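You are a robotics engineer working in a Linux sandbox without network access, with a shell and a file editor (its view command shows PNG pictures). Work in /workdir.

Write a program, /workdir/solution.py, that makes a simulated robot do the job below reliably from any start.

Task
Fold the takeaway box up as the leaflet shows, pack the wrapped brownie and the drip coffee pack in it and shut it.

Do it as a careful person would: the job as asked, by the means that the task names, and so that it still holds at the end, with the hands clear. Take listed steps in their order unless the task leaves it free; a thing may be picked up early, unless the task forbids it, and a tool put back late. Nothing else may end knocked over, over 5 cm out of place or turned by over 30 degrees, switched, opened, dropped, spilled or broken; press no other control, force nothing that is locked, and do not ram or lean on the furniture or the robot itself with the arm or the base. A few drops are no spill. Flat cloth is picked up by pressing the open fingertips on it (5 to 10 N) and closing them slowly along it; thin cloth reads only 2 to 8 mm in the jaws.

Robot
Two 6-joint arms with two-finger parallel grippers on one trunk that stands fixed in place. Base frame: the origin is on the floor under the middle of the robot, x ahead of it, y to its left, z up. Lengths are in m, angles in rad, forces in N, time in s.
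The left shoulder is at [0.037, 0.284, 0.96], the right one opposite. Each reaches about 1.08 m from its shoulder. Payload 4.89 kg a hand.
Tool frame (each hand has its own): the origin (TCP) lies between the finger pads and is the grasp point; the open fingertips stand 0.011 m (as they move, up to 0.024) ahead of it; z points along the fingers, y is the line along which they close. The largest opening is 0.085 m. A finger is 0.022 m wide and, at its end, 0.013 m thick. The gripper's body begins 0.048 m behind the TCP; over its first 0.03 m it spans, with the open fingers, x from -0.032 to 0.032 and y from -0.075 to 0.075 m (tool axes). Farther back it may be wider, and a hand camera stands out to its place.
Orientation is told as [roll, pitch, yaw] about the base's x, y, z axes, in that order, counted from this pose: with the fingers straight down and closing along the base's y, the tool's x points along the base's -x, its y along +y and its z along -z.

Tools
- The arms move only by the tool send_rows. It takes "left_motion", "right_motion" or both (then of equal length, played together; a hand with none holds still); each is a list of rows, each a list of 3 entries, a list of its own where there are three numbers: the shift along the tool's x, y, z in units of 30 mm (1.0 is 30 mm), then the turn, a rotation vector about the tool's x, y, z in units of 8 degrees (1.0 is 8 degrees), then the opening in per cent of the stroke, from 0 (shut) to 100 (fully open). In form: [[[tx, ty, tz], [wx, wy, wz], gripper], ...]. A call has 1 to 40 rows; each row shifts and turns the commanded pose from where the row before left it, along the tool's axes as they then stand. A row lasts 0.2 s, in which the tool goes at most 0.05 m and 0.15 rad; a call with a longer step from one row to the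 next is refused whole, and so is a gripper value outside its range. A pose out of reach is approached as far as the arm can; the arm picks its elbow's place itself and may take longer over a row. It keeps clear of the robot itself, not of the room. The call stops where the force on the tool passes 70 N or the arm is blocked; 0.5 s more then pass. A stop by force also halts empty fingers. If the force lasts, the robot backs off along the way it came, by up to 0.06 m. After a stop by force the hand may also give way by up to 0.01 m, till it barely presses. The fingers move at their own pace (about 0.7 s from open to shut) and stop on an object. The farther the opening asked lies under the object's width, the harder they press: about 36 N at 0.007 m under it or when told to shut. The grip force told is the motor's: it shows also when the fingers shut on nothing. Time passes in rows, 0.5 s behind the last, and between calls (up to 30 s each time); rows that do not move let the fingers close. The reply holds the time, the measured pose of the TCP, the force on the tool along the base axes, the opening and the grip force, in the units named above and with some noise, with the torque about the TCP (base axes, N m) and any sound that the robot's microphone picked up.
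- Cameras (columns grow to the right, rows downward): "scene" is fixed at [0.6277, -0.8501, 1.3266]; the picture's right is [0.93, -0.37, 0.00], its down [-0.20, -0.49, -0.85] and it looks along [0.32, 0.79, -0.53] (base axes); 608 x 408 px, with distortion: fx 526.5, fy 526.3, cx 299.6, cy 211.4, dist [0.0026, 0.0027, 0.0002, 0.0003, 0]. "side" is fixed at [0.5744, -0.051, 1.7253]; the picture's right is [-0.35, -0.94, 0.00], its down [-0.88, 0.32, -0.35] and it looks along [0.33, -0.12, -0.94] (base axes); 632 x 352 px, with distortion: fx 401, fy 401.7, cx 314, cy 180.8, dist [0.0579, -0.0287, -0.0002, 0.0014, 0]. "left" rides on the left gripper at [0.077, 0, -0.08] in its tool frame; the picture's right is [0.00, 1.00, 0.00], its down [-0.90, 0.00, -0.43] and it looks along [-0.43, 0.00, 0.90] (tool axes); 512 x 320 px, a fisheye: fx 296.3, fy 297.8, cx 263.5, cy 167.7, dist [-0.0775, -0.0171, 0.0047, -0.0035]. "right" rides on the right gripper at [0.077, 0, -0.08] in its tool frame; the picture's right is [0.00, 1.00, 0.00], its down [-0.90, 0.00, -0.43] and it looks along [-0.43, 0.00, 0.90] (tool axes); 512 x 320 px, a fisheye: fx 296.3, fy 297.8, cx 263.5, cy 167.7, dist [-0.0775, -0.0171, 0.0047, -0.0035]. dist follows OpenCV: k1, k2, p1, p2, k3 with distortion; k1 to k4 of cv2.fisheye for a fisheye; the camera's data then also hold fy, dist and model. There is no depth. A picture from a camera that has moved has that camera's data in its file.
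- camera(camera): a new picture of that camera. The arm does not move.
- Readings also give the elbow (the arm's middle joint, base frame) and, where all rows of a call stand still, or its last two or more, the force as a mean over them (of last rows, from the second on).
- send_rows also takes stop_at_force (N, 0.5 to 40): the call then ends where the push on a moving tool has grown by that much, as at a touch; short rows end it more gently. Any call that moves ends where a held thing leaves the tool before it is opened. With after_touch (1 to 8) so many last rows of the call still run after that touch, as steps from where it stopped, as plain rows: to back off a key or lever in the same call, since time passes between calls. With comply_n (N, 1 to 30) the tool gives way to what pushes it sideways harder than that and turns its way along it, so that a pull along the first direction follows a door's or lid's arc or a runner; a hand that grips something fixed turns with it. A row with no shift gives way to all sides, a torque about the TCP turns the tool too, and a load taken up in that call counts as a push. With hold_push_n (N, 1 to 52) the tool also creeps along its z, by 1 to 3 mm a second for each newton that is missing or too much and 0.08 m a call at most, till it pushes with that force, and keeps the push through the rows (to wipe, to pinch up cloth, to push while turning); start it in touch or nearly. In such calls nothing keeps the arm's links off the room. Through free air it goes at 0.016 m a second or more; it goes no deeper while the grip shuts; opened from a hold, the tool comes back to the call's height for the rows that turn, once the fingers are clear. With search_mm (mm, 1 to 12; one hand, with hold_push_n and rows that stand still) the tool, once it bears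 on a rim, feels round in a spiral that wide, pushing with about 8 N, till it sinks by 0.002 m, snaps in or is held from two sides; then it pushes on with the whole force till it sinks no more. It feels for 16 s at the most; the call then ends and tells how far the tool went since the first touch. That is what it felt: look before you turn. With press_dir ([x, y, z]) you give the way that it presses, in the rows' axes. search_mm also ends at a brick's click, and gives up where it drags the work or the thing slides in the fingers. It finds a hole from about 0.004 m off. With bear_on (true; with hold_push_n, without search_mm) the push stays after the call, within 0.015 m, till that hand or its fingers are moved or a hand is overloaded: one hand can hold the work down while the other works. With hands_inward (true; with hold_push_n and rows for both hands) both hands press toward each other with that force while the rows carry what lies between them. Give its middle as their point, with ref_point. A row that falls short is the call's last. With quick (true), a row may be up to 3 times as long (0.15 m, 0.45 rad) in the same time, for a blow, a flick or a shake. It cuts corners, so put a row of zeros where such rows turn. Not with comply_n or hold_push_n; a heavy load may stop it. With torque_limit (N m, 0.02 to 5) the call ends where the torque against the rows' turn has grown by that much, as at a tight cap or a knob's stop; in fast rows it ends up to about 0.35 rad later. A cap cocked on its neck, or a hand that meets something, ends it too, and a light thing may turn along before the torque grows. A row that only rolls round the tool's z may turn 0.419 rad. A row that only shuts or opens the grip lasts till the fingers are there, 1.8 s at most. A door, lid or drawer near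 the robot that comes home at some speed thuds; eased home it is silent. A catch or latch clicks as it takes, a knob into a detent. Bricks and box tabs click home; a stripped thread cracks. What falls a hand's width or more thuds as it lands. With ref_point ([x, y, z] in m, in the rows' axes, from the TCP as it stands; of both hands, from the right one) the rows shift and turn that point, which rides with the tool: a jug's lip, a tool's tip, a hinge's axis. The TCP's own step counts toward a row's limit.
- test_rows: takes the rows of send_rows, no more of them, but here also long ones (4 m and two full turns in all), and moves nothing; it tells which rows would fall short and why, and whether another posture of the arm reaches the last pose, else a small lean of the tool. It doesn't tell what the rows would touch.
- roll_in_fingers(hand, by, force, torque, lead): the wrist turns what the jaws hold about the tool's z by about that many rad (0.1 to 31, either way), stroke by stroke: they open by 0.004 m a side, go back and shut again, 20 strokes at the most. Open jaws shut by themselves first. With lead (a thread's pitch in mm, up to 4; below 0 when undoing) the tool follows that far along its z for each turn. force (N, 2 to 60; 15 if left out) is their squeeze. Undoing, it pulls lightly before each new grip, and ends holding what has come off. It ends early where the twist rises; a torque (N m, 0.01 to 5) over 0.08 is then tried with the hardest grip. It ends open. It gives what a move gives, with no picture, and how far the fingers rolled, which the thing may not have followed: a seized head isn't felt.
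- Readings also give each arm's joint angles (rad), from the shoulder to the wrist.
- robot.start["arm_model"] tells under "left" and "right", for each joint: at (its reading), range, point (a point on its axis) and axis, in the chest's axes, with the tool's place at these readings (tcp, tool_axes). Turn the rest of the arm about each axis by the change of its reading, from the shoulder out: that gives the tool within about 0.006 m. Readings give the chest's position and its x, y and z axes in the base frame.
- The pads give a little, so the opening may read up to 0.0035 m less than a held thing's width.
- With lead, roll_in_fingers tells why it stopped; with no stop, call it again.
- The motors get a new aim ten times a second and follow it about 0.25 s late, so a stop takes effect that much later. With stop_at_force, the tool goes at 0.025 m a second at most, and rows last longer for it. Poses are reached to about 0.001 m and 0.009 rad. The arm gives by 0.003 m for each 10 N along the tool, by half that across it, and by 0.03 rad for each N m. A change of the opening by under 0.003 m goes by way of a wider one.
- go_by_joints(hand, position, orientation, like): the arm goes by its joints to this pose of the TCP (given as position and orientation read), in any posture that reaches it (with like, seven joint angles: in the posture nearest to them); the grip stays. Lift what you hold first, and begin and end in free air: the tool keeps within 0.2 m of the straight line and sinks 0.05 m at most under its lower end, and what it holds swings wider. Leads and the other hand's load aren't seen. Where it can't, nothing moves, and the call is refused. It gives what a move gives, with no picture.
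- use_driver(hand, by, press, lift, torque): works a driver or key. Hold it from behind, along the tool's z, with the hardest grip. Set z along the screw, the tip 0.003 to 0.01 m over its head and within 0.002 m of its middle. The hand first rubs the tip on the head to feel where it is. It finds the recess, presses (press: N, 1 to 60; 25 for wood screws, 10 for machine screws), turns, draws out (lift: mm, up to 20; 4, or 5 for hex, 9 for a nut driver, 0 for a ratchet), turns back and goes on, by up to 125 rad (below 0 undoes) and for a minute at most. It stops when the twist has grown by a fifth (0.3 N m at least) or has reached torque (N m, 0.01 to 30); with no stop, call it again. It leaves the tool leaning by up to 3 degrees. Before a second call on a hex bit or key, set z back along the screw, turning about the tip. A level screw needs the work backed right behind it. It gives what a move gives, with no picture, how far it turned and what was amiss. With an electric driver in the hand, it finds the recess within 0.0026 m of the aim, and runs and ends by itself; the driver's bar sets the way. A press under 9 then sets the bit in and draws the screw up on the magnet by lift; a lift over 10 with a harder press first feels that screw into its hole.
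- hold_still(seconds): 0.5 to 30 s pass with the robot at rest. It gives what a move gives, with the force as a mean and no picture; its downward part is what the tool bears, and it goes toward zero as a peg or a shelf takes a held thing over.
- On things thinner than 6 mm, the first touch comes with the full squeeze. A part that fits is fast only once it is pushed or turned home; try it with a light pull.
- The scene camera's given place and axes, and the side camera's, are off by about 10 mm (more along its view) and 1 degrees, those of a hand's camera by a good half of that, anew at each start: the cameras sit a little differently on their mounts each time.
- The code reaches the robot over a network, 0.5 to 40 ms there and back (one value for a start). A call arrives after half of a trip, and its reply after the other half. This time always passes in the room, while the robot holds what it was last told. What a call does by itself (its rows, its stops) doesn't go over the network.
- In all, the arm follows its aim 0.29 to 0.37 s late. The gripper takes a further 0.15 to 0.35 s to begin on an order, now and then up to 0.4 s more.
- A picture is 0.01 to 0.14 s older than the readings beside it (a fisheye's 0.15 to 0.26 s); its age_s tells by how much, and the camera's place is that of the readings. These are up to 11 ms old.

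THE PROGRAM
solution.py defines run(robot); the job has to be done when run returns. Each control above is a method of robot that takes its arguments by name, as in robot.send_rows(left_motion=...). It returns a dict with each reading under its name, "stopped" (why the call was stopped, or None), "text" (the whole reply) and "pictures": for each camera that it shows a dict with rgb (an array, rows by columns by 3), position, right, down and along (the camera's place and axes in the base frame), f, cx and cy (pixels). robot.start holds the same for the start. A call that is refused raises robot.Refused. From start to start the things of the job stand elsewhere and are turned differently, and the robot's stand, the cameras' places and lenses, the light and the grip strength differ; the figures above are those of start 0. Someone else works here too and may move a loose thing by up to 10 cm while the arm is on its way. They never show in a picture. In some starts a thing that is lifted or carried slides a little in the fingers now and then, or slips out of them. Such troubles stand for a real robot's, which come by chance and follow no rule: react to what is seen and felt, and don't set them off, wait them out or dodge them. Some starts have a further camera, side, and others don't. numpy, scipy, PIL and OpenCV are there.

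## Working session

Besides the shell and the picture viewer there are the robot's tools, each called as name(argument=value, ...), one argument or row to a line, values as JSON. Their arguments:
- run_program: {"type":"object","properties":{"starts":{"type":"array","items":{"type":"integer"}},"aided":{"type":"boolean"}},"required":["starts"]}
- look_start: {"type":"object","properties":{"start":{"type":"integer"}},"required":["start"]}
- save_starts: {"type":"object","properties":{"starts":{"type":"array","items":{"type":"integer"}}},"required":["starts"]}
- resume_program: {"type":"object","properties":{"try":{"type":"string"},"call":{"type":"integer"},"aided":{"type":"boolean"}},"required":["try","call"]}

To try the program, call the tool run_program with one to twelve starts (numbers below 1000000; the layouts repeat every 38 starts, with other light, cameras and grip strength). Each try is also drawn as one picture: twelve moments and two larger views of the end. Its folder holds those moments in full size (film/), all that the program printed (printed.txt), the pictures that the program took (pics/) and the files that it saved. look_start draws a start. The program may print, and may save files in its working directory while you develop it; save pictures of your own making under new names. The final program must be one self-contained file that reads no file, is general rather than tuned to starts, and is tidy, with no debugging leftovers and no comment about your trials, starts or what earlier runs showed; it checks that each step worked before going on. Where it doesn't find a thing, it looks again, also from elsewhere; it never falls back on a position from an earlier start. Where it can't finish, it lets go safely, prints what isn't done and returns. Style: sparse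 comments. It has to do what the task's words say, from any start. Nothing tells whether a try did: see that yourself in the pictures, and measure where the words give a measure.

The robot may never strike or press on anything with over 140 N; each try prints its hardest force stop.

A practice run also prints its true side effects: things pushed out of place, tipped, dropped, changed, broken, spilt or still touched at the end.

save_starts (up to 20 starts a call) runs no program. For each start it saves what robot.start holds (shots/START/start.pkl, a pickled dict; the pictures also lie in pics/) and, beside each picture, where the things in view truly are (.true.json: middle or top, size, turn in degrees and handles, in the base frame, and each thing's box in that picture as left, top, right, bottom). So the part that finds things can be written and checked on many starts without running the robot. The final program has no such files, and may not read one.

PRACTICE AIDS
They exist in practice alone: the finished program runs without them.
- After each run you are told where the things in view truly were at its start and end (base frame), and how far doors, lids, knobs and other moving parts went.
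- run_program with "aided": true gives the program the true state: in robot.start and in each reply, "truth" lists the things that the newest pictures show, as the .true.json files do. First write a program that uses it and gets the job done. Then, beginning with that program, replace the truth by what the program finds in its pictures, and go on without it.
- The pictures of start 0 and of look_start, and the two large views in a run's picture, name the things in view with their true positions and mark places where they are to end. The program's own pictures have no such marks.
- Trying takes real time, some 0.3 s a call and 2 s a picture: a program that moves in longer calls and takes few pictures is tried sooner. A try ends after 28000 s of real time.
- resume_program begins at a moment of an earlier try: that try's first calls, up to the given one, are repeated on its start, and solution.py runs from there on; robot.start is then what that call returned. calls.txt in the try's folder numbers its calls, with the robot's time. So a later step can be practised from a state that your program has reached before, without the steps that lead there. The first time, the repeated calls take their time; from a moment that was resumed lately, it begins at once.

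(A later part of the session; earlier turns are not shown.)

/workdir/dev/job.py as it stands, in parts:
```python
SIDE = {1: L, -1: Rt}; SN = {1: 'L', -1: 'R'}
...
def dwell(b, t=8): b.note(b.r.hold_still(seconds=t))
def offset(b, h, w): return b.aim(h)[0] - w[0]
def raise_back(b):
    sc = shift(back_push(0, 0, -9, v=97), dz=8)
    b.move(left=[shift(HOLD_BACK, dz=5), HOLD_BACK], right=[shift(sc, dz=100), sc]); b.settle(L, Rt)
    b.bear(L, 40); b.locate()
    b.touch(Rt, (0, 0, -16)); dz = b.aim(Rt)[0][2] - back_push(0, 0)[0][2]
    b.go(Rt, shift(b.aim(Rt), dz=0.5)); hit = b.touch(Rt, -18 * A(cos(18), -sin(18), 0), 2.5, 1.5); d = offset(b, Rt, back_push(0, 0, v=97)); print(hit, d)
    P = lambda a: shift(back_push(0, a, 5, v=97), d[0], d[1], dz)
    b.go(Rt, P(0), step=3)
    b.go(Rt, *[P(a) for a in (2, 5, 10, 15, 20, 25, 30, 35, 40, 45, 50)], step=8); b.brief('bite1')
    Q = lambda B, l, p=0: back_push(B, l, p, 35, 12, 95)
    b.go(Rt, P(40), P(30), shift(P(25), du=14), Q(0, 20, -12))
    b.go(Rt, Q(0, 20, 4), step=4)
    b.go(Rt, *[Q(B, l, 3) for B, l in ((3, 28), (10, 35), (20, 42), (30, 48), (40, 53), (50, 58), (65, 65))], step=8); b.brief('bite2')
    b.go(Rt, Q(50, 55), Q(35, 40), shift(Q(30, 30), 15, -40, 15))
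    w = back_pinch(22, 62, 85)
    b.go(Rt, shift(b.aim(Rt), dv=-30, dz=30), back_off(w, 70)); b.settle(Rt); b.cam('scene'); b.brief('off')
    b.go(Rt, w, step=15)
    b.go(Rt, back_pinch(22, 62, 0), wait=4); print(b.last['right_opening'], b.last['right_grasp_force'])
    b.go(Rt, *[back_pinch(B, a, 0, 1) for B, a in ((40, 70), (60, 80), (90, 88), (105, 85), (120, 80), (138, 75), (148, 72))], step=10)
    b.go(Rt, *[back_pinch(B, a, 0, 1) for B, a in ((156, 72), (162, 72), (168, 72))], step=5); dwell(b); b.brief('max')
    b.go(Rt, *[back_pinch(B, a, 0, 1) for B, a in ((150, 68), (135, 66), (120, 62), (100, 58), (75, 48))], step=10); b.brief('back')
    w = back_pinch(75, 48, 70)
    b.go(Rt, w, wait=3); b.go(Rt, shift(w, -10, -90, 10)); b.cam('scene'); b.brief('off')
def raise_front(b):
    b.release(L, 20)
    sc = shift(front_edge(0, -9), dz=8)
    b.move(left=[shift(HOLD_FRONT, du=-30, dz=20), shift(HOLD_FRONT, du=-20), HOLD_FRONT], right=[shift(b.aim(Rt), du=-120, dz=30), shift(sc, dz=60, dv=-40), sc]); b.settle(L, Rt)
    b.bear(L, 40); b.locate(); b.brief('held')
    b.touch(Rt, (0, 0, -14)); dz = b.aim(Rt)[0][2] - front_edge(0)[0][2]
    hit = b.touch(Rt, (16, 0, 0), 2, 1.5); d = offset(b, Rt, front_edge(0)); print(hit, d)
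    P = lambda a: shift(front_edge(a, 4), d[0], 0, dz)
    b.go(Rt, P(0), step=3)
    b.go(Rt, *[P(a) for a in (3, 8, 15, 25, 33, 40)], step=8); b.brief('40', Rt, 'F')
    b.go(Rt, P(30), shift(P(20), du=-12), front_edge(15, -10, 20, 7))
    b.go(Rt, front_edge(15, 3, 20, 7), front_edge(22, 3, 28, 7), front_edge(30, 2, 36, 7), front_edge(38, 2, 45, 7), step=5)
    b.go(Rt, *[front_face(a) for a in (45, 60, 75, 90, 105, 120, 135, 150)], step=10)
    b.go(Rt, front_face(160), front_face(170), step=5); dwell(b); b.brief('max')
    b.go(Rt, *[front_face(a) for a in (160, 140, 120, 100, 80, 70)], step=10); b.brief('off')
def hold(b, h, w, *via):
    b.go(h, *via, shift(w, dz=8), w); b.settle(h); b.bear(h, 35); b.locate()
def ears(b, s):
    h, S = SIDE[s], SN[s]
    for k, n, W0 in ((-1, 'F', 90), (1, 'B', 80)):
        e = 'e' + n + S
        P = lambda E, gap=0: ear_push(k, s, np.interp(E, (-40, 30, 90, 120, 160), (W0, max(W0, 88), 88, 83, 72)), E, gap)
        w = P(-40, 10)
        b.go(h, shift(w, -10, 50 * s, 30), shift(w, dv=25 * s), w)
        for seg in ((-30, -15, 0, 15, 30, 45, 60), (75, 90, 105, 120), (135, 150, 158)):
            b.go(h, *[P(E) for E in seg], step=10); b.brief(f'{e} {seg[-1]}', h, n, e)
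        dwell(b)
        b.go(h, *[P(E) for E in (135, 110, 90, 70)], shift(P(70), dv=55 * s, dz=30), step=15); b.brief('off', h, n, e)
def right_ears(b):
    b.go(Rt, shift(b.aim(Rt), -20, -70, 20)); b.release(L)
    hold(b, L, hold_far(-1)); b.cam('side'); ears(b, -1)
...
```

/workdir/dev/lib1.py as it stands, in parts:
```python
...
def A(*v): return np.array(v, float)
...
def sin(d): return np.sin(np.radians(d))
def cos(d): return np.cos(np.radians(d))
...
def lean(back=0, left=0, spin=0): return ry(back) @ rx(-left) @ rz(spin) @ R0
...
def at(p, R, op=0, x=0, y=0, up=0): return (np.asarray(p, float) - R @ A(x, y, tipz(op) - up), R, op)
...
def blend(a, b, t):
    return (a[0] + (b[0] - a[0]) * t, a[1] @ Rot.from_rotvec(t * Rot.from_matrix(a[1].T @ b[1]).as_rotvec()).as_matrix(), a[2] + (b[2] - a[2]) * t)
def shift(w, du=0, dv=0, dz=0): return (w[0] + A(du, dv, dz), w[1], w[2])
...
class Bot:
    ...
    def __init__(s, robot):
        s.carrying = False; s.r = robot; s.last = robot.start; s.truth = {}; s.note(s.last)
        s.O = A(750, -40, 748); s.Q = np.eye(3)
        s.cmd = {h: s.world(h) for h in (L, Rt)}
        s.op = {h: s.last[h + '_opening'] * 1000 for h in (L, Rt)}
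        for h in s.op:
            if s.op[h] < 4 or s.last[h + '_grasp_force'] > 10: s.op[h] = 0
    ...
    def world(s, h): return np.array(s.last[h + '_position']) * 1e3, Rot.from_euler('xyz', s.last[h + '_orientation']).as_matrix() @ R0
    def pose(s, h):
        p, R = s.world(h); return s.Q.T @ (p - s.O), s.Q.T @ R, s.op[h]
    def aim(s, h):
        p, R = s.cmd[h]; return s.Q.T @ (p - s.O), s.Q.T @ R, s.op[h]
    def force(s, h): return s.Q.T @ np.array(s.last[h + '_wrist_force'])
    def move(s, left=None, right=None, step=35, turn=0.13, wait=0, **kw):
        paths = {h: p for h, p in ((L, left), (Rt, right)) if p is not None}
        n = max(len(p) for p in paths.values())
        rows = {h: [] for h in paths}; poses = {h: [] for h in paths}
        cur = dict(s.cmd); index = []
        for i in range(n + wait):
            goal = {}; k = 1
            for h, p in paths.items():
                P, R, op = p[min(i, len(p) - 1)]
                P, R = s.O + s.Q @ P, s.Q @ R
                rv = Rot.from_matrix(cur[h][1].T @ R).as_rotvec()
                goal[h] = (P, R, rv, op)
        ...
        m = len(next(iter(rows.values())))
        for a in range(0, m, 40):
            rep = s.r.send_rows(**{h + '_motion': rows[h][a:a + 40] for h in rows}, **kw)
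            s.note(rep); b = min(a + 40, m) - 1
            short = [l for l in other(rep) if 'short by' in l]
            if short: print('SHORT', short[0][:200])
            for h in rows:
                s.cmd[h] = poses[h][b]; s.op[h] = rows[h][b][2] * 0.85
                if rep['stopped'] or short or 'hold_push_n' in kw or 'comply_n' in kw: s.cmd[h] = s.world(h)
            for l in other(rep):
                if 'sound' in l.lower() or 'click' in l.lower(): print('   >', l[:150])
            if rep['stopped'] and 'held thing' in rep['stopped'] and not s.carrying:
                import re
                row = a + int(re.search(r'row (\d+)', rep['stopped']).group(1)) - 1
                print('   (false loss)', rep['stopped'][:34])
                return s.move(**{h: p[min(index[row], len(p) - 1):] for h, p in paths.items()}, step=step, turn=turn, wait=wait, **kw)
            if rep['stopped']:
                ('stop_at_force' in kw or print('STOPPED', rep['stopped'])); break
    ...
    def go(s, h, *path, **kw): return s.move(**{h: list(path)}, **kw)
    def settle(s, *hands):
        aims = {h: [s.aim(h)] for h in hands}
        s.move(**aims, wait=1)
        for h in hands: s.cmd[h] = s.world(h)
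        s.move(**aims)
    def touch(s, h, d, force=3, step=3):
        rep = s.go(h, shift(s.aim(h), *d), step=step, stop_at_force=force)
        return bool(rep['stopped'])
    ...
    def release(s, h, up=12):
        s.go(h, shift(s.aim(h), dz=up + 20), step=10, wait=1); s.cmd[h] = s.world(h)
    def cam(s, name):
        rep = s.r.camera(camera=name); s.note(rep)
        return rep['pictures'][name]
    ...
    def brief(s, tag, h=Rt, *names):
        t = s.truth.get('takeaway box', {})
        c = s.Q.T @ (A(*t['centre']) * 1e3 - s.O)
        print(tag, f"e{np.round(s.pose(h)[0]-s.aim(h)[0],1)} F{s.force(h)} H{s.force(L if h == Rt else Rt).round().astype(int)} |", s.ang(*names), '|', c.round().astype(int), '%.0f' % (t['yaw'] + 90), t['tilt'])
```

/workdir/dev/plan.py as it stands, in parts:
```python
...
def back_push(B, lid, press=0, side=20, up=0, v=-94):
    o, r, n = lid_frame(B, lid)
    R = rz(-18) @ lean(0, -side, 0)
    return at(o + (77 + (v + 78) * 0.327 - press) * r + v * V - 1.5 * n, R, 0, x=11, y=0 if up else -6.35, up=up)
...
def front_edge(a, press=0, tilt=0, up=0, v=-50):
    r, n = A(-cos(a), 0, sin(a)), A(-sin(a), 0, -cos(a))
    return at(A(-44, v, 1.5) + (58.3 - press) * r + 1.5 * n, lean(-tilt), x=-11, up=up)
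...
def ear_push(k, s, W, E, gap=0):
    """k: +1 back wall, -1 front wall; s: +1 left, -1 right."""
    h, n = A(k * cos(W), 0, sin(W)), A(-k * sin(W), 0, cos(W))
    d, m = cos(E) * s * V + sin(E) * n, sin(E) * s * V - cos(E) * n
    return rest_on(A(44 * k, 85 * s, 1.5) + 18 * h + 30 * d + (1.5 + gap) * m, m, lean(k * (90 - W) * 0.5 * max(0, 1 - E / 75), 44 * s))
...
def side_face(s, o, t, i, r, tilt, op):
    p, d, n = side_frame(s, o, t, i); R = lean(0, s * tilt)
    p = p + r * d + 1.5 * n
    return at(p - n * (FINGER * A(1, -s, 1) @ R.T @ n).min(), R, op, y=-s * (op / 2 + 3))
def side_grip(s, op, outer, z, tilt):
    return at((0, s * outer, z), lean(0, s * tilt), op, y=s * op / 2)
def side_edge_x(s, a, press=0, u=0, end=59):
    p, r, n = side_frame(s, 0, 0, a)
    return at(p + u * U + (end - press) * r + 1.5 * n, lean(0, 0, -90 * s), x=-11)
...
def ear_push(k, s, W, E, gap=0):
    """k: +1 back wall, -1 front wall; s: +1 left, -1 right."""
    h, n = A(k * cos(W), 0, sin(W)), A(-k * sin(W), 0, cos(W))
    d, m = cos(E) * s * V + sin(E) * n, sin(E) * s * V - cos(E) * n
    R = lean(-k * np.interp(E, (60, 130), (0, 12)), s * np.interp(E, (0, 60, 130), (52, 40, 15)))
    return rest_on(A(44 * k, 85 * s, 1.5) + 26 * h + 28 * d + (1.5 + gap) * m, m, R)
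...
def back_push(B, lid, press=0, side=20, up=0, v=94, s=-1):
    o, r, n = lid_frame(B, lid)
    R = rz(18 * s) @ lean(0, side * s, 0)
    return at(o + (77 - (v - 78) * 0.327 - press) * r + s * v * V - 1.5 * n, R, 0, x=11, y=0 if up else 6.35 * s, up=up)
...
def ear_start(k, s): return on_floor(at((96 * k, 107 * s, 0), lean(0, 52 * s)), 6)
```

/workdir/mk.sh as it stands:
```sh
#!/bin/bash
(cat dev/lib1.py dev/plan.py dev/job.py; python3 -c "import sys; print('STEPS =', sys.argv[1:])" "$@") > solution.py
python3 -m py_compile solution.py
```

View /workdir/v/a.png

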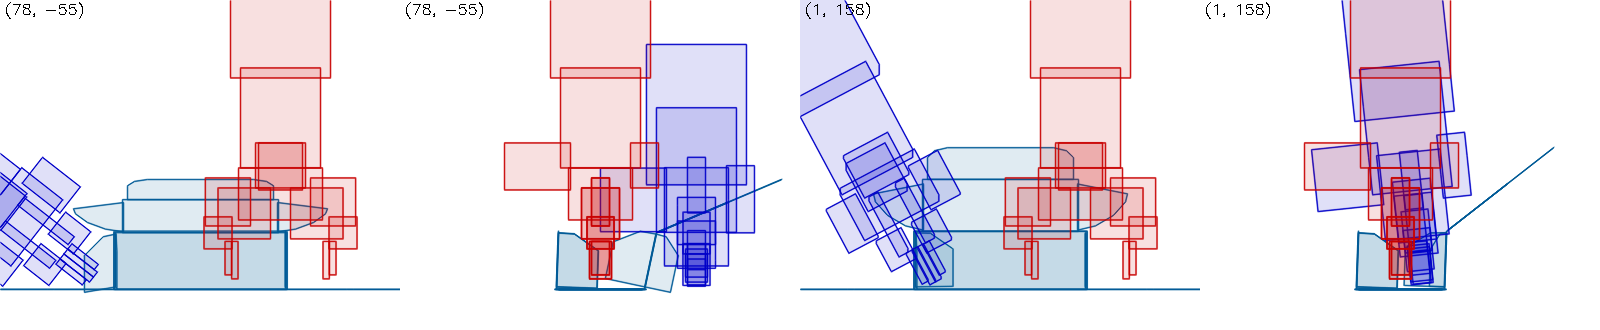

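```bash
cd /workdir; python - <<'E'
s=open('/workdir/dev/job.py').read()
s=s.replace('''def raise_back(b):''','''def bite(b, h, P, d, want=9):
    for p in (1, 3.5, 6, 8.5, 11):
        b.go(h, P(0, p), step=3); f = -b.force(h) @ d
        if f > want: break
    print('   bite', p, round(f, 1))
    return p
def raise_back(b):''')
s=s.replace('''    b.go(Rt, shift(b.aim(Rt), dz=0.5)); hit = b.touch(Rt, -18 * A(cos(18), -sin(18), 0), 2.5, 1.5); d = offset(b, Rt, back_push(0, 0, v=97)); print(hit, d)
    P = lambda a: shift(back_push(0, a, 5, v=97), d[0], d[1], dz)
    b.go(Rt, P(0), step=3)
''','''    P = lambda a, q=None: shift(back_push(0, a, p if q is None else q, v=97), dz=dz + 0.3)
    p = bite(b, Rt, P, -U)
''')
s=s.replace('''    hit = b.touch(Rt, (16, 0, 0), 2, 1.5); d = offset(b, Rt, front_edge(0)); print(hit, d)
    P = lambda a: shift(front_edge(a, 4), d[0], 0, dz)
    b.go(Rt, P(0), step=3)
''','''    P = lambda a, q=None: shift(front_edge(a, p if q is None else q), dz=dz + 0.3)
    p = bite(b, Rt, P, U, 7)
''')
a=s.index("    for k, n, W0 in"); e=s.index("def right_ears")
s=s[:a]+'''    for k, n in ((-1, 'F'), (1, 'B')):
        e = 'e' + n + S
        P = lambda E: ear_push(k, s, E, np.interp(E, (100, 160), (90, 87)))
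        w = ear_start(k, s)
        b.go(h, shift(w, 0, 50 * s, 40), shift(w, dv=35 * s, dz=6), w); b.brief('at', h, n, e)
        for seg in ((-25, -12, 0), (15, 30, 45, 60), (75, 90, 105, 120), (135, 150, 156)):
            b.go(h, *[P(E) for E in seg], step=8); b.brief(f'{e} {seg[-1]}', h, n, e)
        dwell(b)
        b.go(h, *[P(E) for E in (135, 110, 90, 75)], shift(P(75), dv=55 * s, dz=30), step=12); b.brief('off', h, 'F', 'B', 'eF' + S, 'eB' + S)
'''+s[e:]
open('/workdir/dev/job.py','w').write(s)
E
./mk.sh 'drag(b)' 'raise_back(b)' 'raise_front(b)' 'right_ears(b)'
```

```text
(no output)
```

run_program(
  starts=[2],
  aided=true,
)

```text
start 2: the program ran to its end; ended at 174 s after 79 calls; force stops 0; side effects: takeaway box is still touched; takeaway box left side is still touched; picture: runs/043_start2/film.png
truly, at the start (base frame, m): takeaway box middle [0.75, -0.04, 0.749], turned -90.0 degrees; wrapped brownie middle [0.855, 0.251, 0.756], turned 109.0 degrees; takeaway box inside top [0.754, -0.04, 0.751], turned -90.0 degrees; drip coffee pack middle [0.904, -0.25, 0.756], turned -167.0 degrees; takeaway box left inner wall middle [0.75, 0.141, 0.749], turned to -0.0 degrees (shut 90.0, open 0.0); takeaway box left wall top middle [0.75, 0.11, 0.749], turned to -0.0 degrees (shut 90.0, open 0.0); takeaway box left front ear middle [0.679, 0.064, 0.749], turned to -0.0 degrees (shut 90.0, open 0.0); takeaway box right inner wall middle [0.75, -0.221, 0.749], turned to -0.0 degrees (shut 90.0, open 0.0); takeaway box left outer wall middle [0.75, 0.078, 0.749], turned to 0.0 degrees (shut 90.0, open 0.0); takeaway box right front ear middle [0.679, -0.144, 0.749], turned to -0.0 degrees (shut 90.0, open 0.0); takeaway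 box right wall top middle [0.75, -0.19, 0.749], turned to -0.0 degrees (shut 90.0, open 0.0); takeaway box right outer wall middle [0.75, -0.158, 0.749], turned to 0.0 degrees (shut 90.0, open 0.0); takeaway box left back ear middle [0.821, 0.064, 0.749], turned to 0.0 degrees (shut 90.0, open 0.0); takeaway box right back ear middle [0.821, -0.144, 0.749], turned to 0.0 degrees (shut 90.0, open 0.0); takeaway box front wall middle [0.677, -0.04, 0.749], turned to 0.0 degrees (shut 90.0, open 0.0); takeaway box left lid wing middle [0.894, 0.058, 0.749], turned to 0.0 degrees (shut 90.0, open 0.0)
truly, at the end (base frame, m): takeaway box middle [0.7, -0.041, 0.749], turned -87.0 degrees; wrapped brownie middle [0.855, 0.251, 0.756], turned 109.0 degrees; takeaway box inside top [0.704, -0.041, 0.751], turned -87.0 degrees; drip coffee pack middle [0.904, -0.25, 0.756], turned -167.0 degrees; takeaway box left outer wall middle [0.695, 0.077, 0.749], turned to -0.0 degrees (shut 90.0, open 0.0); takeaway box left back ear middle [0.756, 0.06, 0.775], turned to -44.0 degrees (shut 90.0, open 0.0); takeaway box left front ear middle [0.638, 0.056, 0.776], turned to -39.0 degrees (shut 90.0, open 0.0); takeaway box right inner wall middle [0.708, -0.222, 0.75], turned to 0.0 degrees (shut 90.0, open 0.0); takeaway box right wall top middle [0.707, -0.191, 0.749], turned to 0.1 degrees (shut 90.0, open 0.0); takeaway box left wall top middle [0.694, 0.109, 0.749], turned to 0.6 degrees (shut 90.0, open 0.0); takeaway box right outer wall middle [0.706, -0.158, 0.749], turned to 0.0 degrees (shut 90.0, open 0.0); takeaway box back wall middle [0.747, -0.039, 0.779], turned to 84.4 degrees (shut 90.0, open 0.0); takeaway box right back ear middle [0.732, -0.124, 0.779],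 turned to 91.6 degrees (shut 90.0, open 0.0); takeaway box front wall middle [0.654, -0.043, 0.778], turned to 85.7 degrees (shut 90.0, open 0.0); takeaway box right lid wing middle [0.786, -0.135, 0.834], turned to 0.4 degrees (shut 90.0, open 0.0); takeaway box left inner wall middle [0.692, 0.14, 0.75], turned to -0.0 degrees (shut 90.0, open 0.0)
truly, parts that move: takeaway box left inner wall turns from 90 (shut) to 0 (open) degrees: -0 at the start, -0 to -0 on the way, -0 at the end; takeaway box left wall top turns from 90 (shut) to 0 (open) degrees: -0 at the start, -0 to 0.6 on the way, 0.6 at the end; takeaway box left front ear turns from 90 (shut) to 0 (open) degrees: -0 at the start, -69.9 to -0 on the way, -39 at the end; takeaway box right inner wall turns from 90 (shut) to 0 (open) degrees: -0 at the start, -0 to -0 on the way, 0 at the end; takeaway box left outer wall turns from 90 (shut) to 0 (open) degrees: 0 at the start, -0.1 to 0.3 on the way, -0 at the end; takeaway box right front ear turns from 90 (shut) to 0 (open) degrees: -0 at the start, -68.7 to 161.2 on the way, 95.7 at the end; takeaway box right wall top turns from 90 (shut) to 0 (open) degrees: -0 at the start, -0 to 0.2 on the way, 0.1 at the end; takeaway box right outer wall turns from 90 (shut) to 0 (open) degrees: 0 at the start, 0 to 0.5 on the way, 0 at the end
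-- drag(b)
drag e[0. 0. 0.] F[ 6.8  0.  16.7] H[0 0 0] | oR=0.5 F=0.6 | [-49   0   1] 1 0
   (false loss) stopped in row 4 (left hand): the 
-- raise_back(b)
   bite 6 12.6
bite1 e[ 3.1 -1.3  4.1] F[ 8.1 -0.1  4.3] H[-3  1 41] | oR=0.5 F=0.6 B=2.4 lid=40.7 wR=13.2 | [-1 -1  1] 1 0
bite2 e[ 2.1 -0.3  1.3] F[ 3.  -1.   1.6] H[-3  0 40] | F=0.6 B=57.0 lid=76.8 wR=11.9 | [-1 -1  1] 1 0
off e[0.6 0.6 0.6] F[ 0.6  0.5 -0.1] H[-3  0 39] | F=0.6 B=23.0 lid=36.3 wR=1.3 | [-1 -1  1] 1 0
0.0028 28.6
max e[ 1.8 -1.3  8.7] F[ 1.1  2.1 16.7] H[-1  0 40] | eBL=-78.1 eBR=-78.1 F=0.6 B=160.9 lid=-89.4 wR=0.5 | [-1 -1  1] 1 0
back e[-2.5 -1.1  1.2] F[-2.1  1.8  3.9] H[-1 -1 40] | eBR=-44.2 F=0.6 B=78.7 lid=-32.4 flap=1.0 | [-1 -1  1] 1 0
off e[-2.8  0.3  1.8] F[ 0.5 -0.  -0.6] H[-1  3 41] | eBL=-44.1 eBR=-44.1 F=0.6 B=80.2 lid=-43.2 flap=0.8 | [-1 -1  1] 1 0
-- raise_front(b)
held e[-1.2  0.   1.8] F[-0.3 -0.1  0.8] H[ 0  1 38] | tL=0.5 eBL=-44.1 F=0.6 B=80.2 lid=-43.4 | [0 0 1] 1 0
   bite 6 7.1
40 e[-3.9 -0.7  0.4] F[-9.7 -1.8  1.8] H[ 2 -1 37] | F=35.4 | [2 0 1] 2 0
max e[-2.1  0.8  5.7] F[-5.7  0.8  7.6] H[ 1  1 40] | tL=0.6 eFL=-69.9 eFR=-68.7 eBL=-44.1 eBR=-44.0 F=158.4 B=80.2 | [3 0 1] 2 0
off e[-1.5  0.4  0.3] F[ 1.2 -0.3  0.5] H[ 2 -1 40] | tL=0.6 eFL=-39.1 eFR=-38.4 eBL=-44.1 F=94.0 B=80.2 lid=-43.5 | [3 0 1] 2 0
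-- right_ears(b)
at e[-0.5  1.8  4.1] F[ 0.7 -0.   0.4] H[ 2  0 36] | eFR=-38.4 F=93.9 | [0 0 1] 2 0
eFR 0 e[-0.2  1.7  4. ] F[-1.2 -0.1 -0.7] H[ 1  1 36] | eFR=-3.6 F=93.9 | [0 0 1] 2 0
eFR 60 e[-1.2  0.5  4.5] F[-0.8 -2.  -1.3] H[ 2  0 34] | eFR=57.4 F=93.7 | [1 0 1] 3 0
eFR 120 e[-1.3  1.3  5.8] F[ 0.7 -2.4 -0.5] H[ 2 -1 35] | eFR=128.4 F=90.7 | [1 0 1] 3 0
eFR 156 e[-1.   1.5  3.4] F[ 0.5 -0.9  0.7] H[ 2  0 35] | eFR=161.2 F=86.0 | [1 0 1] 3 0
off e[1.1 1.1 3.6] F[ 0.5 -0.2 -0.5] H[ 2  1 36] | eFR=95.7 F=85.7 B=80.2 | [1 0 1] 3 0
at e[-3.5  1.2  2.3] F[-0.7 -0.7 -0.2] H[ 1  0 35] | eBR=-44.0 B=80.2 | [0 0 1] 3 0
eBR 0 e[-1.7  0.4  3.6] F[-0.6 -0.5  0.5] H[ 2  0 36] | eBR=8.0 B=88.6 | [0 0 1] 3 0
eBR 60 e[-1.7  0.8  4.5] F[ 1.  -0.8  0.4] H[ 2  0 34] | eBR=63.0 B=93.3 | [0 0 1] 3 0
eBR 120 e[-0.4  0.1  2.3] F[ 0.5 -1.3 -0.3] H[ 2  0 34] | eBR=119.1 B=92.3 | [0 0 1] 3 0
eBR 156 e[-0.7  1.2  2.2] F[-0.9 -1.  -0.6] H[ 2  0 34] | eBR=154.5 B=86.6 | [0 0 1] 3 0
off e[-1.4  1.5  4.9] F[ 0.1 -0.1 -0.4] H[ 1  1 36] | eBR=91.6 F=85.7 B=84.4 | [0 0 1] 3 0
```

```bash
cd /workdir; cat >> dev/job.py <<'E'
def t1(b):
    b.go(Rt, shift(b.aim(Rt), dv=-40, dz=80)); w = b.aim(Rt)
    def e(): 
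        p, R, _ = b.pose(Rt); q, S, _ = b.aim(Rt); return np.r_[p - q, Rot.from_matrix(R @ S.T).as_rotvec(degrees=True)]
    for d, st in (((0, 0, 60), 35), ((0, 0, 0), 35), ((0, 0, 20), 5), ((0, 0, 0), 5), ((-60, 0, 0), 35), ((0, 0, 0), 35), ((-20, 0, 0), 5), ((0, 0, 0), 5), ((0, -60, 0), 35), ((0, 0, 0), 35), ((0, -20, 0), 5), ((0, 0, 0), 5), ((0, 0, 1), 5), ((0, 0, 2), 5)):
        b.go(Rt, shift(w, *d), step=st); a = e(); b.go(Rt, b.aim(Rt)); c = e(); b.go(Rt, b.aim(Rt), wait=4); print(d, st, a[:3], c[:3], e())
E
./mk.sh 't1(b)'; tail -1 runs/043_start2/calls.txt
```

```text
79 173.6 s send_rows
```

resume_program(
  try="043_start2",
  call=79,
  aided=true,
)

```text
start 2: the program ran to its end; ended at 224 s after 43 calls; force stops 0; side effects: takeaway box is still touched; takeaway box left side is still touched; picture: runs/044_start2/film.png
truly, at the start (base frame, m): takeaway box middle [0.75, -0.04, 0.749], turned -90.0 degrees; wrapped brownie middle [0.855, 0.251, 0.756], turned 109.0 degrees; takeaway box inside top [0.754, -0.04, 0.751], turned -90.0 degrees; drip coffee pack middle [0.904, -0.25, 0.756], turned -167.0 degrees; takeaway box left inner wall middle [0.75, 0.141, 0.749], turned to -0.0 degrees (shut 90.0, open 0.0); takeaway box left wall top middle [0.75, 0.11, 0.749], turned to -0.0 degrees (shut 90.0, open 0.0); takeaway box left front ear middle [0.679, 0.064, 0.749], turned to -0.0 degrees (shut 90.0, open 0.0); takeaway box right inner wall middle [0.75, -0.221, 0.749], turned to -0.0 degrees (shut 90.0, open 0.0); takeaway box left outer wall middle [0.75, 0.078, 0.749], turned to 0.0 degrees (shut 90.0, open 0.0); takeaway box right front ear middle [0.679, -0.144, 0.749], turned to -0.0 degrees (shut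 90.0, open 0.0); takeaway box right wall top middle [0.75, -0.19, 0.749], turned to -0.0 degrees (shut 90.0, open 0.0); takeaway box right outer wall middle [0.75, -0.158, 0.749], turned to 0.0 degrees (shut 90.0, open 0.0); takeaway box left back ear middle [0.821, 0.064, 0.749], turned to 0.0 degrees (shut 90.0, open 0.0); takeaway box right back ear middle [0.821, -0.144, 0.749], turned to 0.0 degrees (shut 90.0, open 0.0); takeaway box front wall middle [0.677, -0.04, 0.749], turned to 0.0 degrees (shut 90.0, open 0.0); takeaway box left lid wing middle [0.894, 0.058, 0.749], turned to 0.0 degrees (shut 90.0, open 0.0)
truly, at the end (base frame, m): takeaway box middle [0.7, -0.04, 0.749], turned -88.0 degrees; wrapped brownie middle [0.855, 0.251, 0.756], turned 109.0 degrees; takeaway box inside top [0.704, -0.04, 0.751], turned -88.0 degrees; drip coffee pack middle [0.904, -0.25, 0.756], turned -167.0 degrees; takeaway box left outer wall middle [0.695, 0.077, 0.749], turned to -0.0 degrees (shut 90.0, open 0.0); takeaway box left back ear middle [0.756, 0.06, 0.775], turned to -44.5 degrees (shut 90.0, open 0.0); takeaway box left front ear middle [0.638, 0.057, 0.776], turned to -38.9 degrees (shut 90.0, open 0.0); takeaway box left wall top middle [0.694, 0.109, 0.749], turned to 0.6 degrees (shut 90.0, open 0.0); takeaway box back wall middle [0.747, -0.039, 0.779], turned to 84.4 degrees (shut 90.0, open 0.0); takeaway box front wall middle [0.654, -0.042, 0.778], turned to 85.6 degrees (shut 90.0, open 0.0); takeaway box left inner wall middle [0.693, 0.141, 0.75], turned to 0.0 degrees (shut 90.0, open 0.0); takeaway box left lid wing middle [0.778, 0.06, 0.834], turned to 0.1 degrees (shut 90.0, open 0.0); takeaway box lid middle [0.782, -0.037, 0.834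], turned to -44.8 degrees (shut 90.0, open 0.0); takeaway box right lid wing middle [0.785, -0.135, 0.834], turned to 0.1 degrees (shut 90.0, open 0.0); takeaway box right inner wall middle [0.706, -0.222, 0.75], turned to 0.0 degrees (shut 90.0, open 0.0); takeaway box right wall top middle [0.705, -0.19, 0.749], turned to 0.2 degrees (shut 90.0, open 0.0)
truly, parts that move: takeaway box left inner wall turns from 90 (shut) to 0 (open) degrees: -0 at the start, -0 to -0 on the way, 0 at the end; takeaway box left wall top turns from 90 (shut) to 0 (open) degrees: -0 at the start, -0 to 0.6 on the way, 0.6 at the end; takeaway box left front ear turns from 90 (shut) to 0 (open) degrees: -0 at the start, -69.8 to -0 on the way, -38.9 at the end; takeaway box right inner wall turns from 90 (shut) to 0 (open) degrees: -0 at the start, -0 to -0 on the way, 0 at the end; takeaway box left outer wall turns from 90 (shut) to 0 (open) degrees: 0 at the start, 0 to 0.5 on the way, -0 at the end; takeaway box right front ear turns from 90 (shut) to 0 (open) degrees: -0 at the start, -68.8 to 158.7 on the way, 94.3 at the end; takeaway box right wall top turns from 90 (shut) to 0 (open) degrees: -0 at the start, -0 to 0.2 on the way, 0.2 at the end; takeaway box right outer wall turns from 90 (shut) to 0 (open) degrees: 0 at the start, 0 to 0.3 on the way, 0 at the end
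-- t1(b)
(0, 0, 60) 35 [ 2.4  2.1 -2.9] [ 2.5  2.2 -2.9] [ 2.5  2.2 -2.9  0.  -0.  -0.1]
(0, 0, 0) 35 [ 0.3  0.2 -1.5] [-0.4  0.2 -0.7] [-0.4  0.2 -0.7  0.1  0.1 -0.4]
(0, 0, 20) 5 [ 0.9 -0.3 -0.4] [ 0.8 -0.3 -0.6] [ 0.8 -0.3 -0.6  0.1  0.1 -0.4]
(0, 0, 0) 5 [ 1.3  0.9 -1.1] [ 1.4  1.  -0.9] [ 1.4  1.  -0.9  0.1  0.1 -0.4]
(-60, 0, 0) 35 [ 0.8  1.8 -0.5] [ 1.   1.9 -0.5] [ 1.   1.9 -0.5  0.1  0.1 -0.5]
(0, 0, 0) 35 [ 0.4  0.8 -1.4] [ 0.6 -0.5 -1.8] [ 0.6 -0.4 -1.8  0.1  0.1 -0.5]
(-20, 0, 0) 5 [-0.7 -1.1 -1.2] [-0.8 -0.9 -1.3] [-0.8 -0.9 -1.3  0.1  0.1 -0.5]
(0, 0, 0) 5 [ 0.7 -0.2 -1.5] [ 0.8 -0.5 -1.4] [ 0.8 -0.5 -1.4  0.1  0.1 -0.5]
(0, -60, 0) 35 [0.7 0.1 0.1] [ 1.3 -0.2 -0.6] [ 1.3 -0.2 -0.5  0.1  0.1 -0.5]
(0, 0, 0) 35 [0.7 0.1 0. ] [ 1.1 -0.1  0.8] [ 1.1 -0.1  0.8  0.1  0.1 -0.4]
(0, -20, 0) 5 [ 1.2 -0.9 -1.4] [ 1.2 -0.9 -1.4] [ 1.2 -0.8 -1.4  0.1  0.1 -0.4]
(0, 0, 0) 5 [ 1.5 -0.4 -0.7] [ 0.6 -0.5 -1. ] [ 0.6 -0.5 -1.1  0.1  0.1 -0.4]
(0, 0, 1) 5 [ 1.  -0.8 -1.5] [ 1.  -0.8 -1.5] [ 1.  -0.8 -1.5  0.1  0.1 -0.4]
(0, 0, 2) 5 [ 0.5 -0.7 -0.9] [ 0.4 -0.6 -1.1] [ 0.4 -0.6 -1.   0.1  0.1 -0.4]
```

```bash
cd /workdir; python - <<'E'
s=open('dev/lib1.py').read()
s=s.replace("""                if rep['stopped'] or short or 'hold_push_n' in kw or 'comply_n' in kw: s.cmd[h] = s.world(h)
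""","""                if rep['stopped'] or short or 'hold_push_n' in kw or 'comply_n' in kw: s.cmd[h] = s.world(h); s.seen[h] = 0
                elif np.linalg.norm(s.force(h)) < 2.2:
                    s.seen[h] = min(s.seen[h] + 1, 3); s.cmd[h] = blend((*s.cmd[h], 0), (*s.world(h), 0), 1 / s.seen[h])[:2]
""")
s=s.replace("s.carrying = False;","s.carrying = False; s.seen = {L: 0, Rt: 0};")
a=s.index("    def settle"); e=s.index("    def touch")
s=s[:a]+"""    def settle(s, *hands): s.move(**{h: [s.goal[h]] for h in hands})
"""+s[e:]
s=s.replace("        n = max(len(p) for p in paths.values())\n","        n = max(len(p) for p in paths.values()); s.goal = {**getattr(s, 'goal', {}), **{h: p[-1] for h, p in paths.items()}}\n")
s=s.replace("step=10, wait=1); s.cmd[h] = s.world(h)","step=10, wait=1); s.cmd[h] = s.world(h); s.seen[h] = 1")
open('dev/lib1.py','w').write(s)
s=open('dev/job.py').read()
s=s[:s.index('def t1(b)')]
s=s.replace("""        for seg in ((-25, -12, 0), (15, 30, 45, 60), (75, 90, 105, 120), (135, 150, 156)):
""","""        for seg in ((-25, -12, 0, 15, 30, 45, 60), (75, 90, 105, 120, 135, 150, 154)):
""").replace("b.go(h, shift(w, 0, 50 * s, 40), shift(w, dv=35 * s, dz=6), w); b.brief('at', h, n, e)","b.go(h, shift(w, 0, 50 * s, 40), shift(w, dv=35 * s, dz=6)); b.go(h, w)")
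s+='''
def side(b, s):
    h, S = SIDE[s], SN[s]; N = ('o' + S, 't' + S, 'i' + S, 'F', 'B', 'eF' + S, 'eB' + S)
    sc = shift(side_edge_x(s, 0, -9), dz=10)
    b.go(h, shift(sc, -20, 20 * s, 120), shift(sc, dz=40)); b.go(h, sc); b.settle(h)
    b.touch(h, (0, 0, -16)); dz = b.aim(h)[0][2] - side_edge_x(s, 0)[0][2]
    P = lambda a, q=None: shift(side_edge_x(s, a, p if q is None else q), dz=dz + 0.7)
    p = bite(b, h, P, -s * V, 10)
    b.go(h, *[P(a) for a in (3, 8, 15, 25, 33, 40, 48, 56)], step=8); b.brief('56', h, *N[:3])
    b.go(h, P(45), P(35), shift(P(28), dv=14 * s))
    w = side_face(s, 0, 0, 22, 52, 35, 0)
    b.go(h, shift(b.aim(h), dv=25 * s, dz=5), shift(w, dv=25 * s, dz=2)); b.cam('side'); b.brief('off', h, *N[:3])
    b.go(h, w, side_face(s, 5, 3, 32, 50, 38, 0), side_face(s, 20, 10, 35, 44, 42, 0), side_face(s, 32, 16, 37, 41, 42, 0), side_face(s, 45, 22, 38, 38, 40, 0), step=8); b.brief('105', h, *N[:3])
    b.go(h, side_face(s, 50, 25, 39, 38, 40, 48), step=5, wait=2)
    for k in ((70, 35, 42, 36, 35), (90, 45, 50, 36, 30), (90, 60, 65, 42, 20)):
        b.go(h, side_face(s, *k, 48), step=8); b.brief(str(k[:3]), h, *N)
    for op, z, l in ((32, 32, 10), (20, 36, 4), (0, 40, 0)):
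        w = side_grip(s, max(op, 9.7), 90.5 if op else 89.5, z, l)
        b.go(h, (w[0], w[1], op), step=5, wait=3); b.brief(f'op {op}', h, *N)
def lock(b, s):
    h, S = SIDE[s], SN[s]; N = ('o' + S, 't' + S, 'i' + S, 'F', 'B', 'eF' + S, 'eB' + S)
    for i in range(12):
        rep = b.go(h, shift(b.aim(h), dz=-4), step=2); z = b.pose(h)[0][2] - 24
        if 'click' in rep['text'] or i % 3 == 2: b.brief(f"down {z:.0f} {b.last[h + '_opening']}", h, *N)
        if 'click' in rep['text'] or b.force(h)[2] > 50 or z < 12: break
    w = b.pose(h); b.go(h, w, step=5); b.go(h, (w[0], w[1], 30), wait=3)
    b.go(h, shift(b.aim(h), dz=70)); b.cam('side'); b.brief('off', h, *N)
'''
open('dev/job.py','w').write(s)
E
./mk.sh 'left_ears(b)' 'nudge(b,1)' 'side(b,1)' 'lock(b,1)'
```

```text
(no output)
```

resume_program(
  try="043_start2",
  call=79,
  aided=true,
)

```text
start 2: the program ran to its end; ended at 289 s after 55 calls; force stops 0; side effects: takeaway box is still touched; takeaway box right side is still touched; picture: runs/045_start2/film.png
truly, at the start (base frame, m): takeaway box middle [0.75, -0.04, 0.749], turned -90.0 degrees; wrapped brownie middle [0.855, 0.251, 0.756], turned 109.0 degrees; takeaway box inside top [0.754, -0.04, 0.751], turned -90.0 degrees; drip coffee pack middle [0.904, -0.25, 0.756], turned -167.0 degrees; takeaway box left inner wall middle [0.75, 0.141, 0.749], turned to -0.0 degrees (shut 90.0, open 0.0); takeaway box left wall top middle [0.75, 0.11, 0.749], turned to -0.0 degrees (shut 90.0, open 0.0); takeaway box left front ear middle [0.679, 0.064, 0.749], turned to -0.0 degrees (shut 90.0, open 0.0); takeaway box right inner wall middle [0.75, -0.221, 0.749], turned to -0.0 degrees (shut 90.0, open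 0.0); takeaway box left outer wall middle [0.75, 0.078, 0.749], turned to 0.0 degrees (shut 90.0, open 0.0); takeaway box right front ear middle [0.679, -0.144, 0.749], turned to -0.0 degrees (shut 90.0, open 0.0); takeaway box right wall top middle [0.75, -0.19, 0.749], turned to -0.0 degrees (shut 90.0, open 0.0); takeaway box right outer wall middle [0.75, -0.158, 0.749], turned to 0.0 degrees (shut 90.0, open 0.0); takeaway box left back ear middle [0.821, 0.064, 0.749], turned to 0.0 degrees (shut 90.0, open 0.0); takeaway box right back ear middle [0.821, -0.144, 0.749], turned to 0.0 degrees (shut 90.0, open 0.0); takeaway box front wall middle [0.677, -0.04, 0.749], turned to 0.0 degrees (shut 90.0, open 0.0); takeaway box left lid wing middle [0.894, 0.058, 0.749], turned to 0.0 degrees (shut 90.0, open 0.0)
truly, at the end (base frame, m): takeaway box middle [0.699, -0.04, 0.749], turned -88.0 degrees; wrapped brownie middle [0.855, 0.251, 0.756], turned 109.0 degrees; takeaway box inside top [0.703, -0.04, 0.751], turned -88.0 degrees; drip coffee pack middle [0.904, -0.25, 0.756], turned -167.0 degrees; takeaway box right back ear middle [0.727, -0.123, 0.776], turned to 91.8 degrees (shut 90.0, open 0.0); takeaway box right front ear middle [0.678, -0.124, 0.776], turned to 94.2 degrees (shut 90.0, open 0.0); takeaway box right outer wall middle [0.703, -0.157, 0.749], turned to -0.1 degrees (shut 90.0, open 0.0); takeaway box right wall top middle [0.704, -0.19, 0.749], turned to 0.7 degrees (shut 90.0, open 0.0); takeaway box left wall top middle [0.697, 0.045, 0.808], turned to 82.0 degrees (shut 90.0, open 0.0); takeaway box left lid wing middle [0.767, 0.06, 0.839], turned to 1.3 degrees (shut 90.0, open 0.0); takeaway box back wall middle [0.743, -0.038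, 0.779], turned to 91.2 degrees (shut 90.0, open 0.0); takeaway box front wall middle [0.656, -0.041, 0.778], turned to 91.2 degrees (shut 90.0, open 0.0); takeaway box right inner wall middle [0.705, -0.221, 0.75], turned to 0.0 degrees (shut 90.0, open 0.0); takeaway box left inner wall middle [0.697, 0.042, 0.78], turned to 97.2 degrees (shut 90.0, open 0.0); takeaway box left outer wall middle [0.697, 0.049, 0.779], turned to 89.6 degrees (shut 90.0, open 0.0); takeaway box right lid wing middle [0.774, -0.135, 0.838], turned to 0.1 degrees (shut 90.0, open 0.0)
truly, parts that move: takeaway box left inner wall turns from 90 (shut) to 0 (open) degrees: -0 at the start, -0 to 110.1 on the way, 97.2 at the end; takeaway box left wall top turns from 90 (shut) to 0 (open) degrees: -0 at the start, -0 to 89.2 on the way, 82 at the end; takeaway box left front ear turns from 90 (shut) to 0 (open) degrees: -0 at the start, -39 to 155.7 on the way, 89.4 at the end; takeaway box right inner wall turns from 90 (shut) to 0 (open) degrees: -0 at the start, -0 to -0 on the way, 0 at the end; takeaway box left outer wall turns from 90 (shut) to 0 (open) degrees: 0 at the start, 0 to 90.4 on the way, 89.6 at the end; takeaway box right front ear turns from 90 (shut) to 0 (open) degrees: -0 at the start, -0 to 94.3 on the way, 94.2 at the end; takeaway box right wall top turns from 90 (shut) to 0 (open) degrees: -0 at the start, -0 to 0.7 on the way, 0.7 at the end; takeaway box right outer wall turns from 90 (shut) to 0 (open) degrees: 0 at the start, -0.1 to 0 on the way, -0.1 at the end
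 0.3 0.7] F[-0.3  2.2  0. ] H[-1  0 34] | eFL=59.4 F=93.5 | [0 0 1] 2 0
eFL 154 e[ 0.4 -0.7 -0.8] F[0.4 0.7 0.5] H[-1  0 33] | eFL=155.7 F=88.4 | [0 0 1] 2 0
off e[ 0.4  0.2 -0.6] F[0.7 0.1 0.5] H[ 0 -1 34] | eFL=92.5 B=84.4 F=86.8 | [0 0 1] 2 0
eBL 60 e[-1.1 -0.4 -0.4] F[0.4 0.7 0.9] H[-2 -1 35] | eBL=62.4 B=92.7 | [1 0 1] 2 0
eBL 154 e[-1.   0.8 -0.7] F[-0.5 -0.1  0.8] H[ 0  1 34] | eBL=152.0 B=88.7 | [1 0 1] 2 0
off e[-0.6 -0.8  0.6] F[-0.2  0.1  0.3] H[ 0  0 34] | eBL=90.1 B=85.8 F=86.8 | [1 0 1] 2 0
-- nudge(b,1)
front e[0. 0. 0.] F[-1.9 -0.9 -1.6] H[ 0  0 34] | eBL=90.1 eFL=92.5 B=85.8 F=93.2 eBR=91.8 eFR=94.2 | [1 0 1] 2 0
at e[-0.8 -0.3 -1.9] F[ 0.3  0.4 -0.2] H[-1  0 35] | eBL=90.1 B=85.8 F=93.2 eBR=91.8 lid=-45.0 eFR=94.2 | [1 0 1] 2 0
back e[0.8 0.8 1.5] F[1.1 0.3 0.1] H[-2  0 34] | eBL=90.1 B=93.2 F=93.2 eBR=91.8 lid=-29.0 eFR=94.2 | [1 0 1] 2 0
off e[ 0.1 -0.5  0.3] F[0.8 0.6 0.6] H[ 1 -1 33] | eBL=90.1 B=93.0 F=93.2 eBR=91.8 lid=-43.3 eFR=94.2 | [1 0 1] 2 0
-- side(b,1)
   bite 6 15.5
56 e[1.2 0.2 0.7] F[0.1 3.  0.5] H[ 1 -1 36] | oL=0.9 tL=13.4 iL=43.8 | [ 1 -1  1] 2 0
off e[ 0.7 -0.8  0.4] F[-0.7 -0.3  0.7] H[ 1 -1 36] | oL=0.5 tL=1.1 iL=18.5 | [ 1 -1  1] 2 0
105 e[ 0.5 -0.4  0.5] F[-0.2  0.9  0.8] H[ 0 -1 36] | oL=46.0 tL=13.8 iL=45.2 | [ 1 -1  1] 2 0
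(70, 35, 42) e[ 0.4 -0.1  0.8] F[-0.  -0.1  0.2] H[ 0 -1 36] | oL=89.3 eBL=90.1 eFL=92.4 tL=7.1 B=93.0 F=93.2 iL=31.6 | [ 1 -1  1] 2 0
(90, 45, 50) e[ 0.5  1.1 -0.5] F[-0.5  1.4  1.3] H[ 0  0 36] | oL=90.4 eBL=90.2 eFL=92.4 tL=50.0 B=93.0 F=93.2 iL=43.4 | [ 1 -1  1] 2 0
(90, 60, 65) e[-0.3 -0.5 -0.1] F[ 0.2 -0.5  1.1] H[ 0 -1 36] | oL=90.1 eBL=90.1 eFL=92.4 tL=67.8 B=91.4 F=91.4 iL=54.4 | [ 1 -1  1] 2 0
op 32 e[-0.3 -0.4  0.6] F[ 0.4 -1.3  0.8] H[ 1 -2 35] | oL=87.6 eBL=90.1 eFL=90.9 tL=89.2 B=91.2 F=91.2 iL=45.4 | [ 1 -1  1] 2 0
op 20 e[-1.1 -0.3 -0.1] F[-0.6 -2.9 -0.2] H[ 1 -1 35] | oL=88.3 eBL=89.2 eFL=89.2 tL=85.1 B=91.2 F=91.2 iL=69.4 | [ 1 -1  1] 2 0
op 0 e[-0.4 -0.4  0.2] F[-2.6 -1.   2.2] H[ 1 -1 34] | oL=90.0 eBL=89.4 eFL=89.4 tL=70.0 B=91.2 F=91.2 iL=110.1 | [ 1 -1  1] 2 0
-- lock(b,1)
down 40 0.0093 e[-0.2 -0.6 12.1] F[-9.3  0.9 27.3] H[ 2 -1 33] | oL=90.3 eBL=89.7 eFL=89.7 tL=70.0 B=91.2 F=91.2 iL=110.1 | [ 1 -1  1] 2 0
   > heard: click
down 39 0.0096 e[-0.4 -0.7 14.7] F[-10.2   1.6  33.3] H[ 4  1 34] | oL=90.2 eBL=89.7 eFL=89.7 tL=82.4 B=91.2 F=91.2 iL=98.0 | [ 1 -1  1] 2 0
off e[0.4 0.3 0.7] F[-0.2 -0.2  0.2] H[ 1 -1 35] | oL=89.6 tL=82.0 B=91.2 F=91.2 iL=97.2 | [ 1 -1  1] 2 0
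```

```bash
cd /workdir; cat >> dev/job.py <<'E'
def swap(b):
    b.release(Rt); b.go(Rt, shift(b.aim(Rt), dz=60)); b.go(Rt, shift(b.aim(Rt), dv=-130, dz=20))
    w = at((0, 84, 12), lean(0, -2), 72)
    hold(b, L, w, shift(w, dz=80)); b.brief('held', L); print(b.pose(L)[0] - w[0])
E
./mk.sh 'swap(b)' 'side(b,-1)' 'lock(b,-1)'; tail -1 runs/045_start2/calls.txt
```

```text
134 289.2 s camera
```

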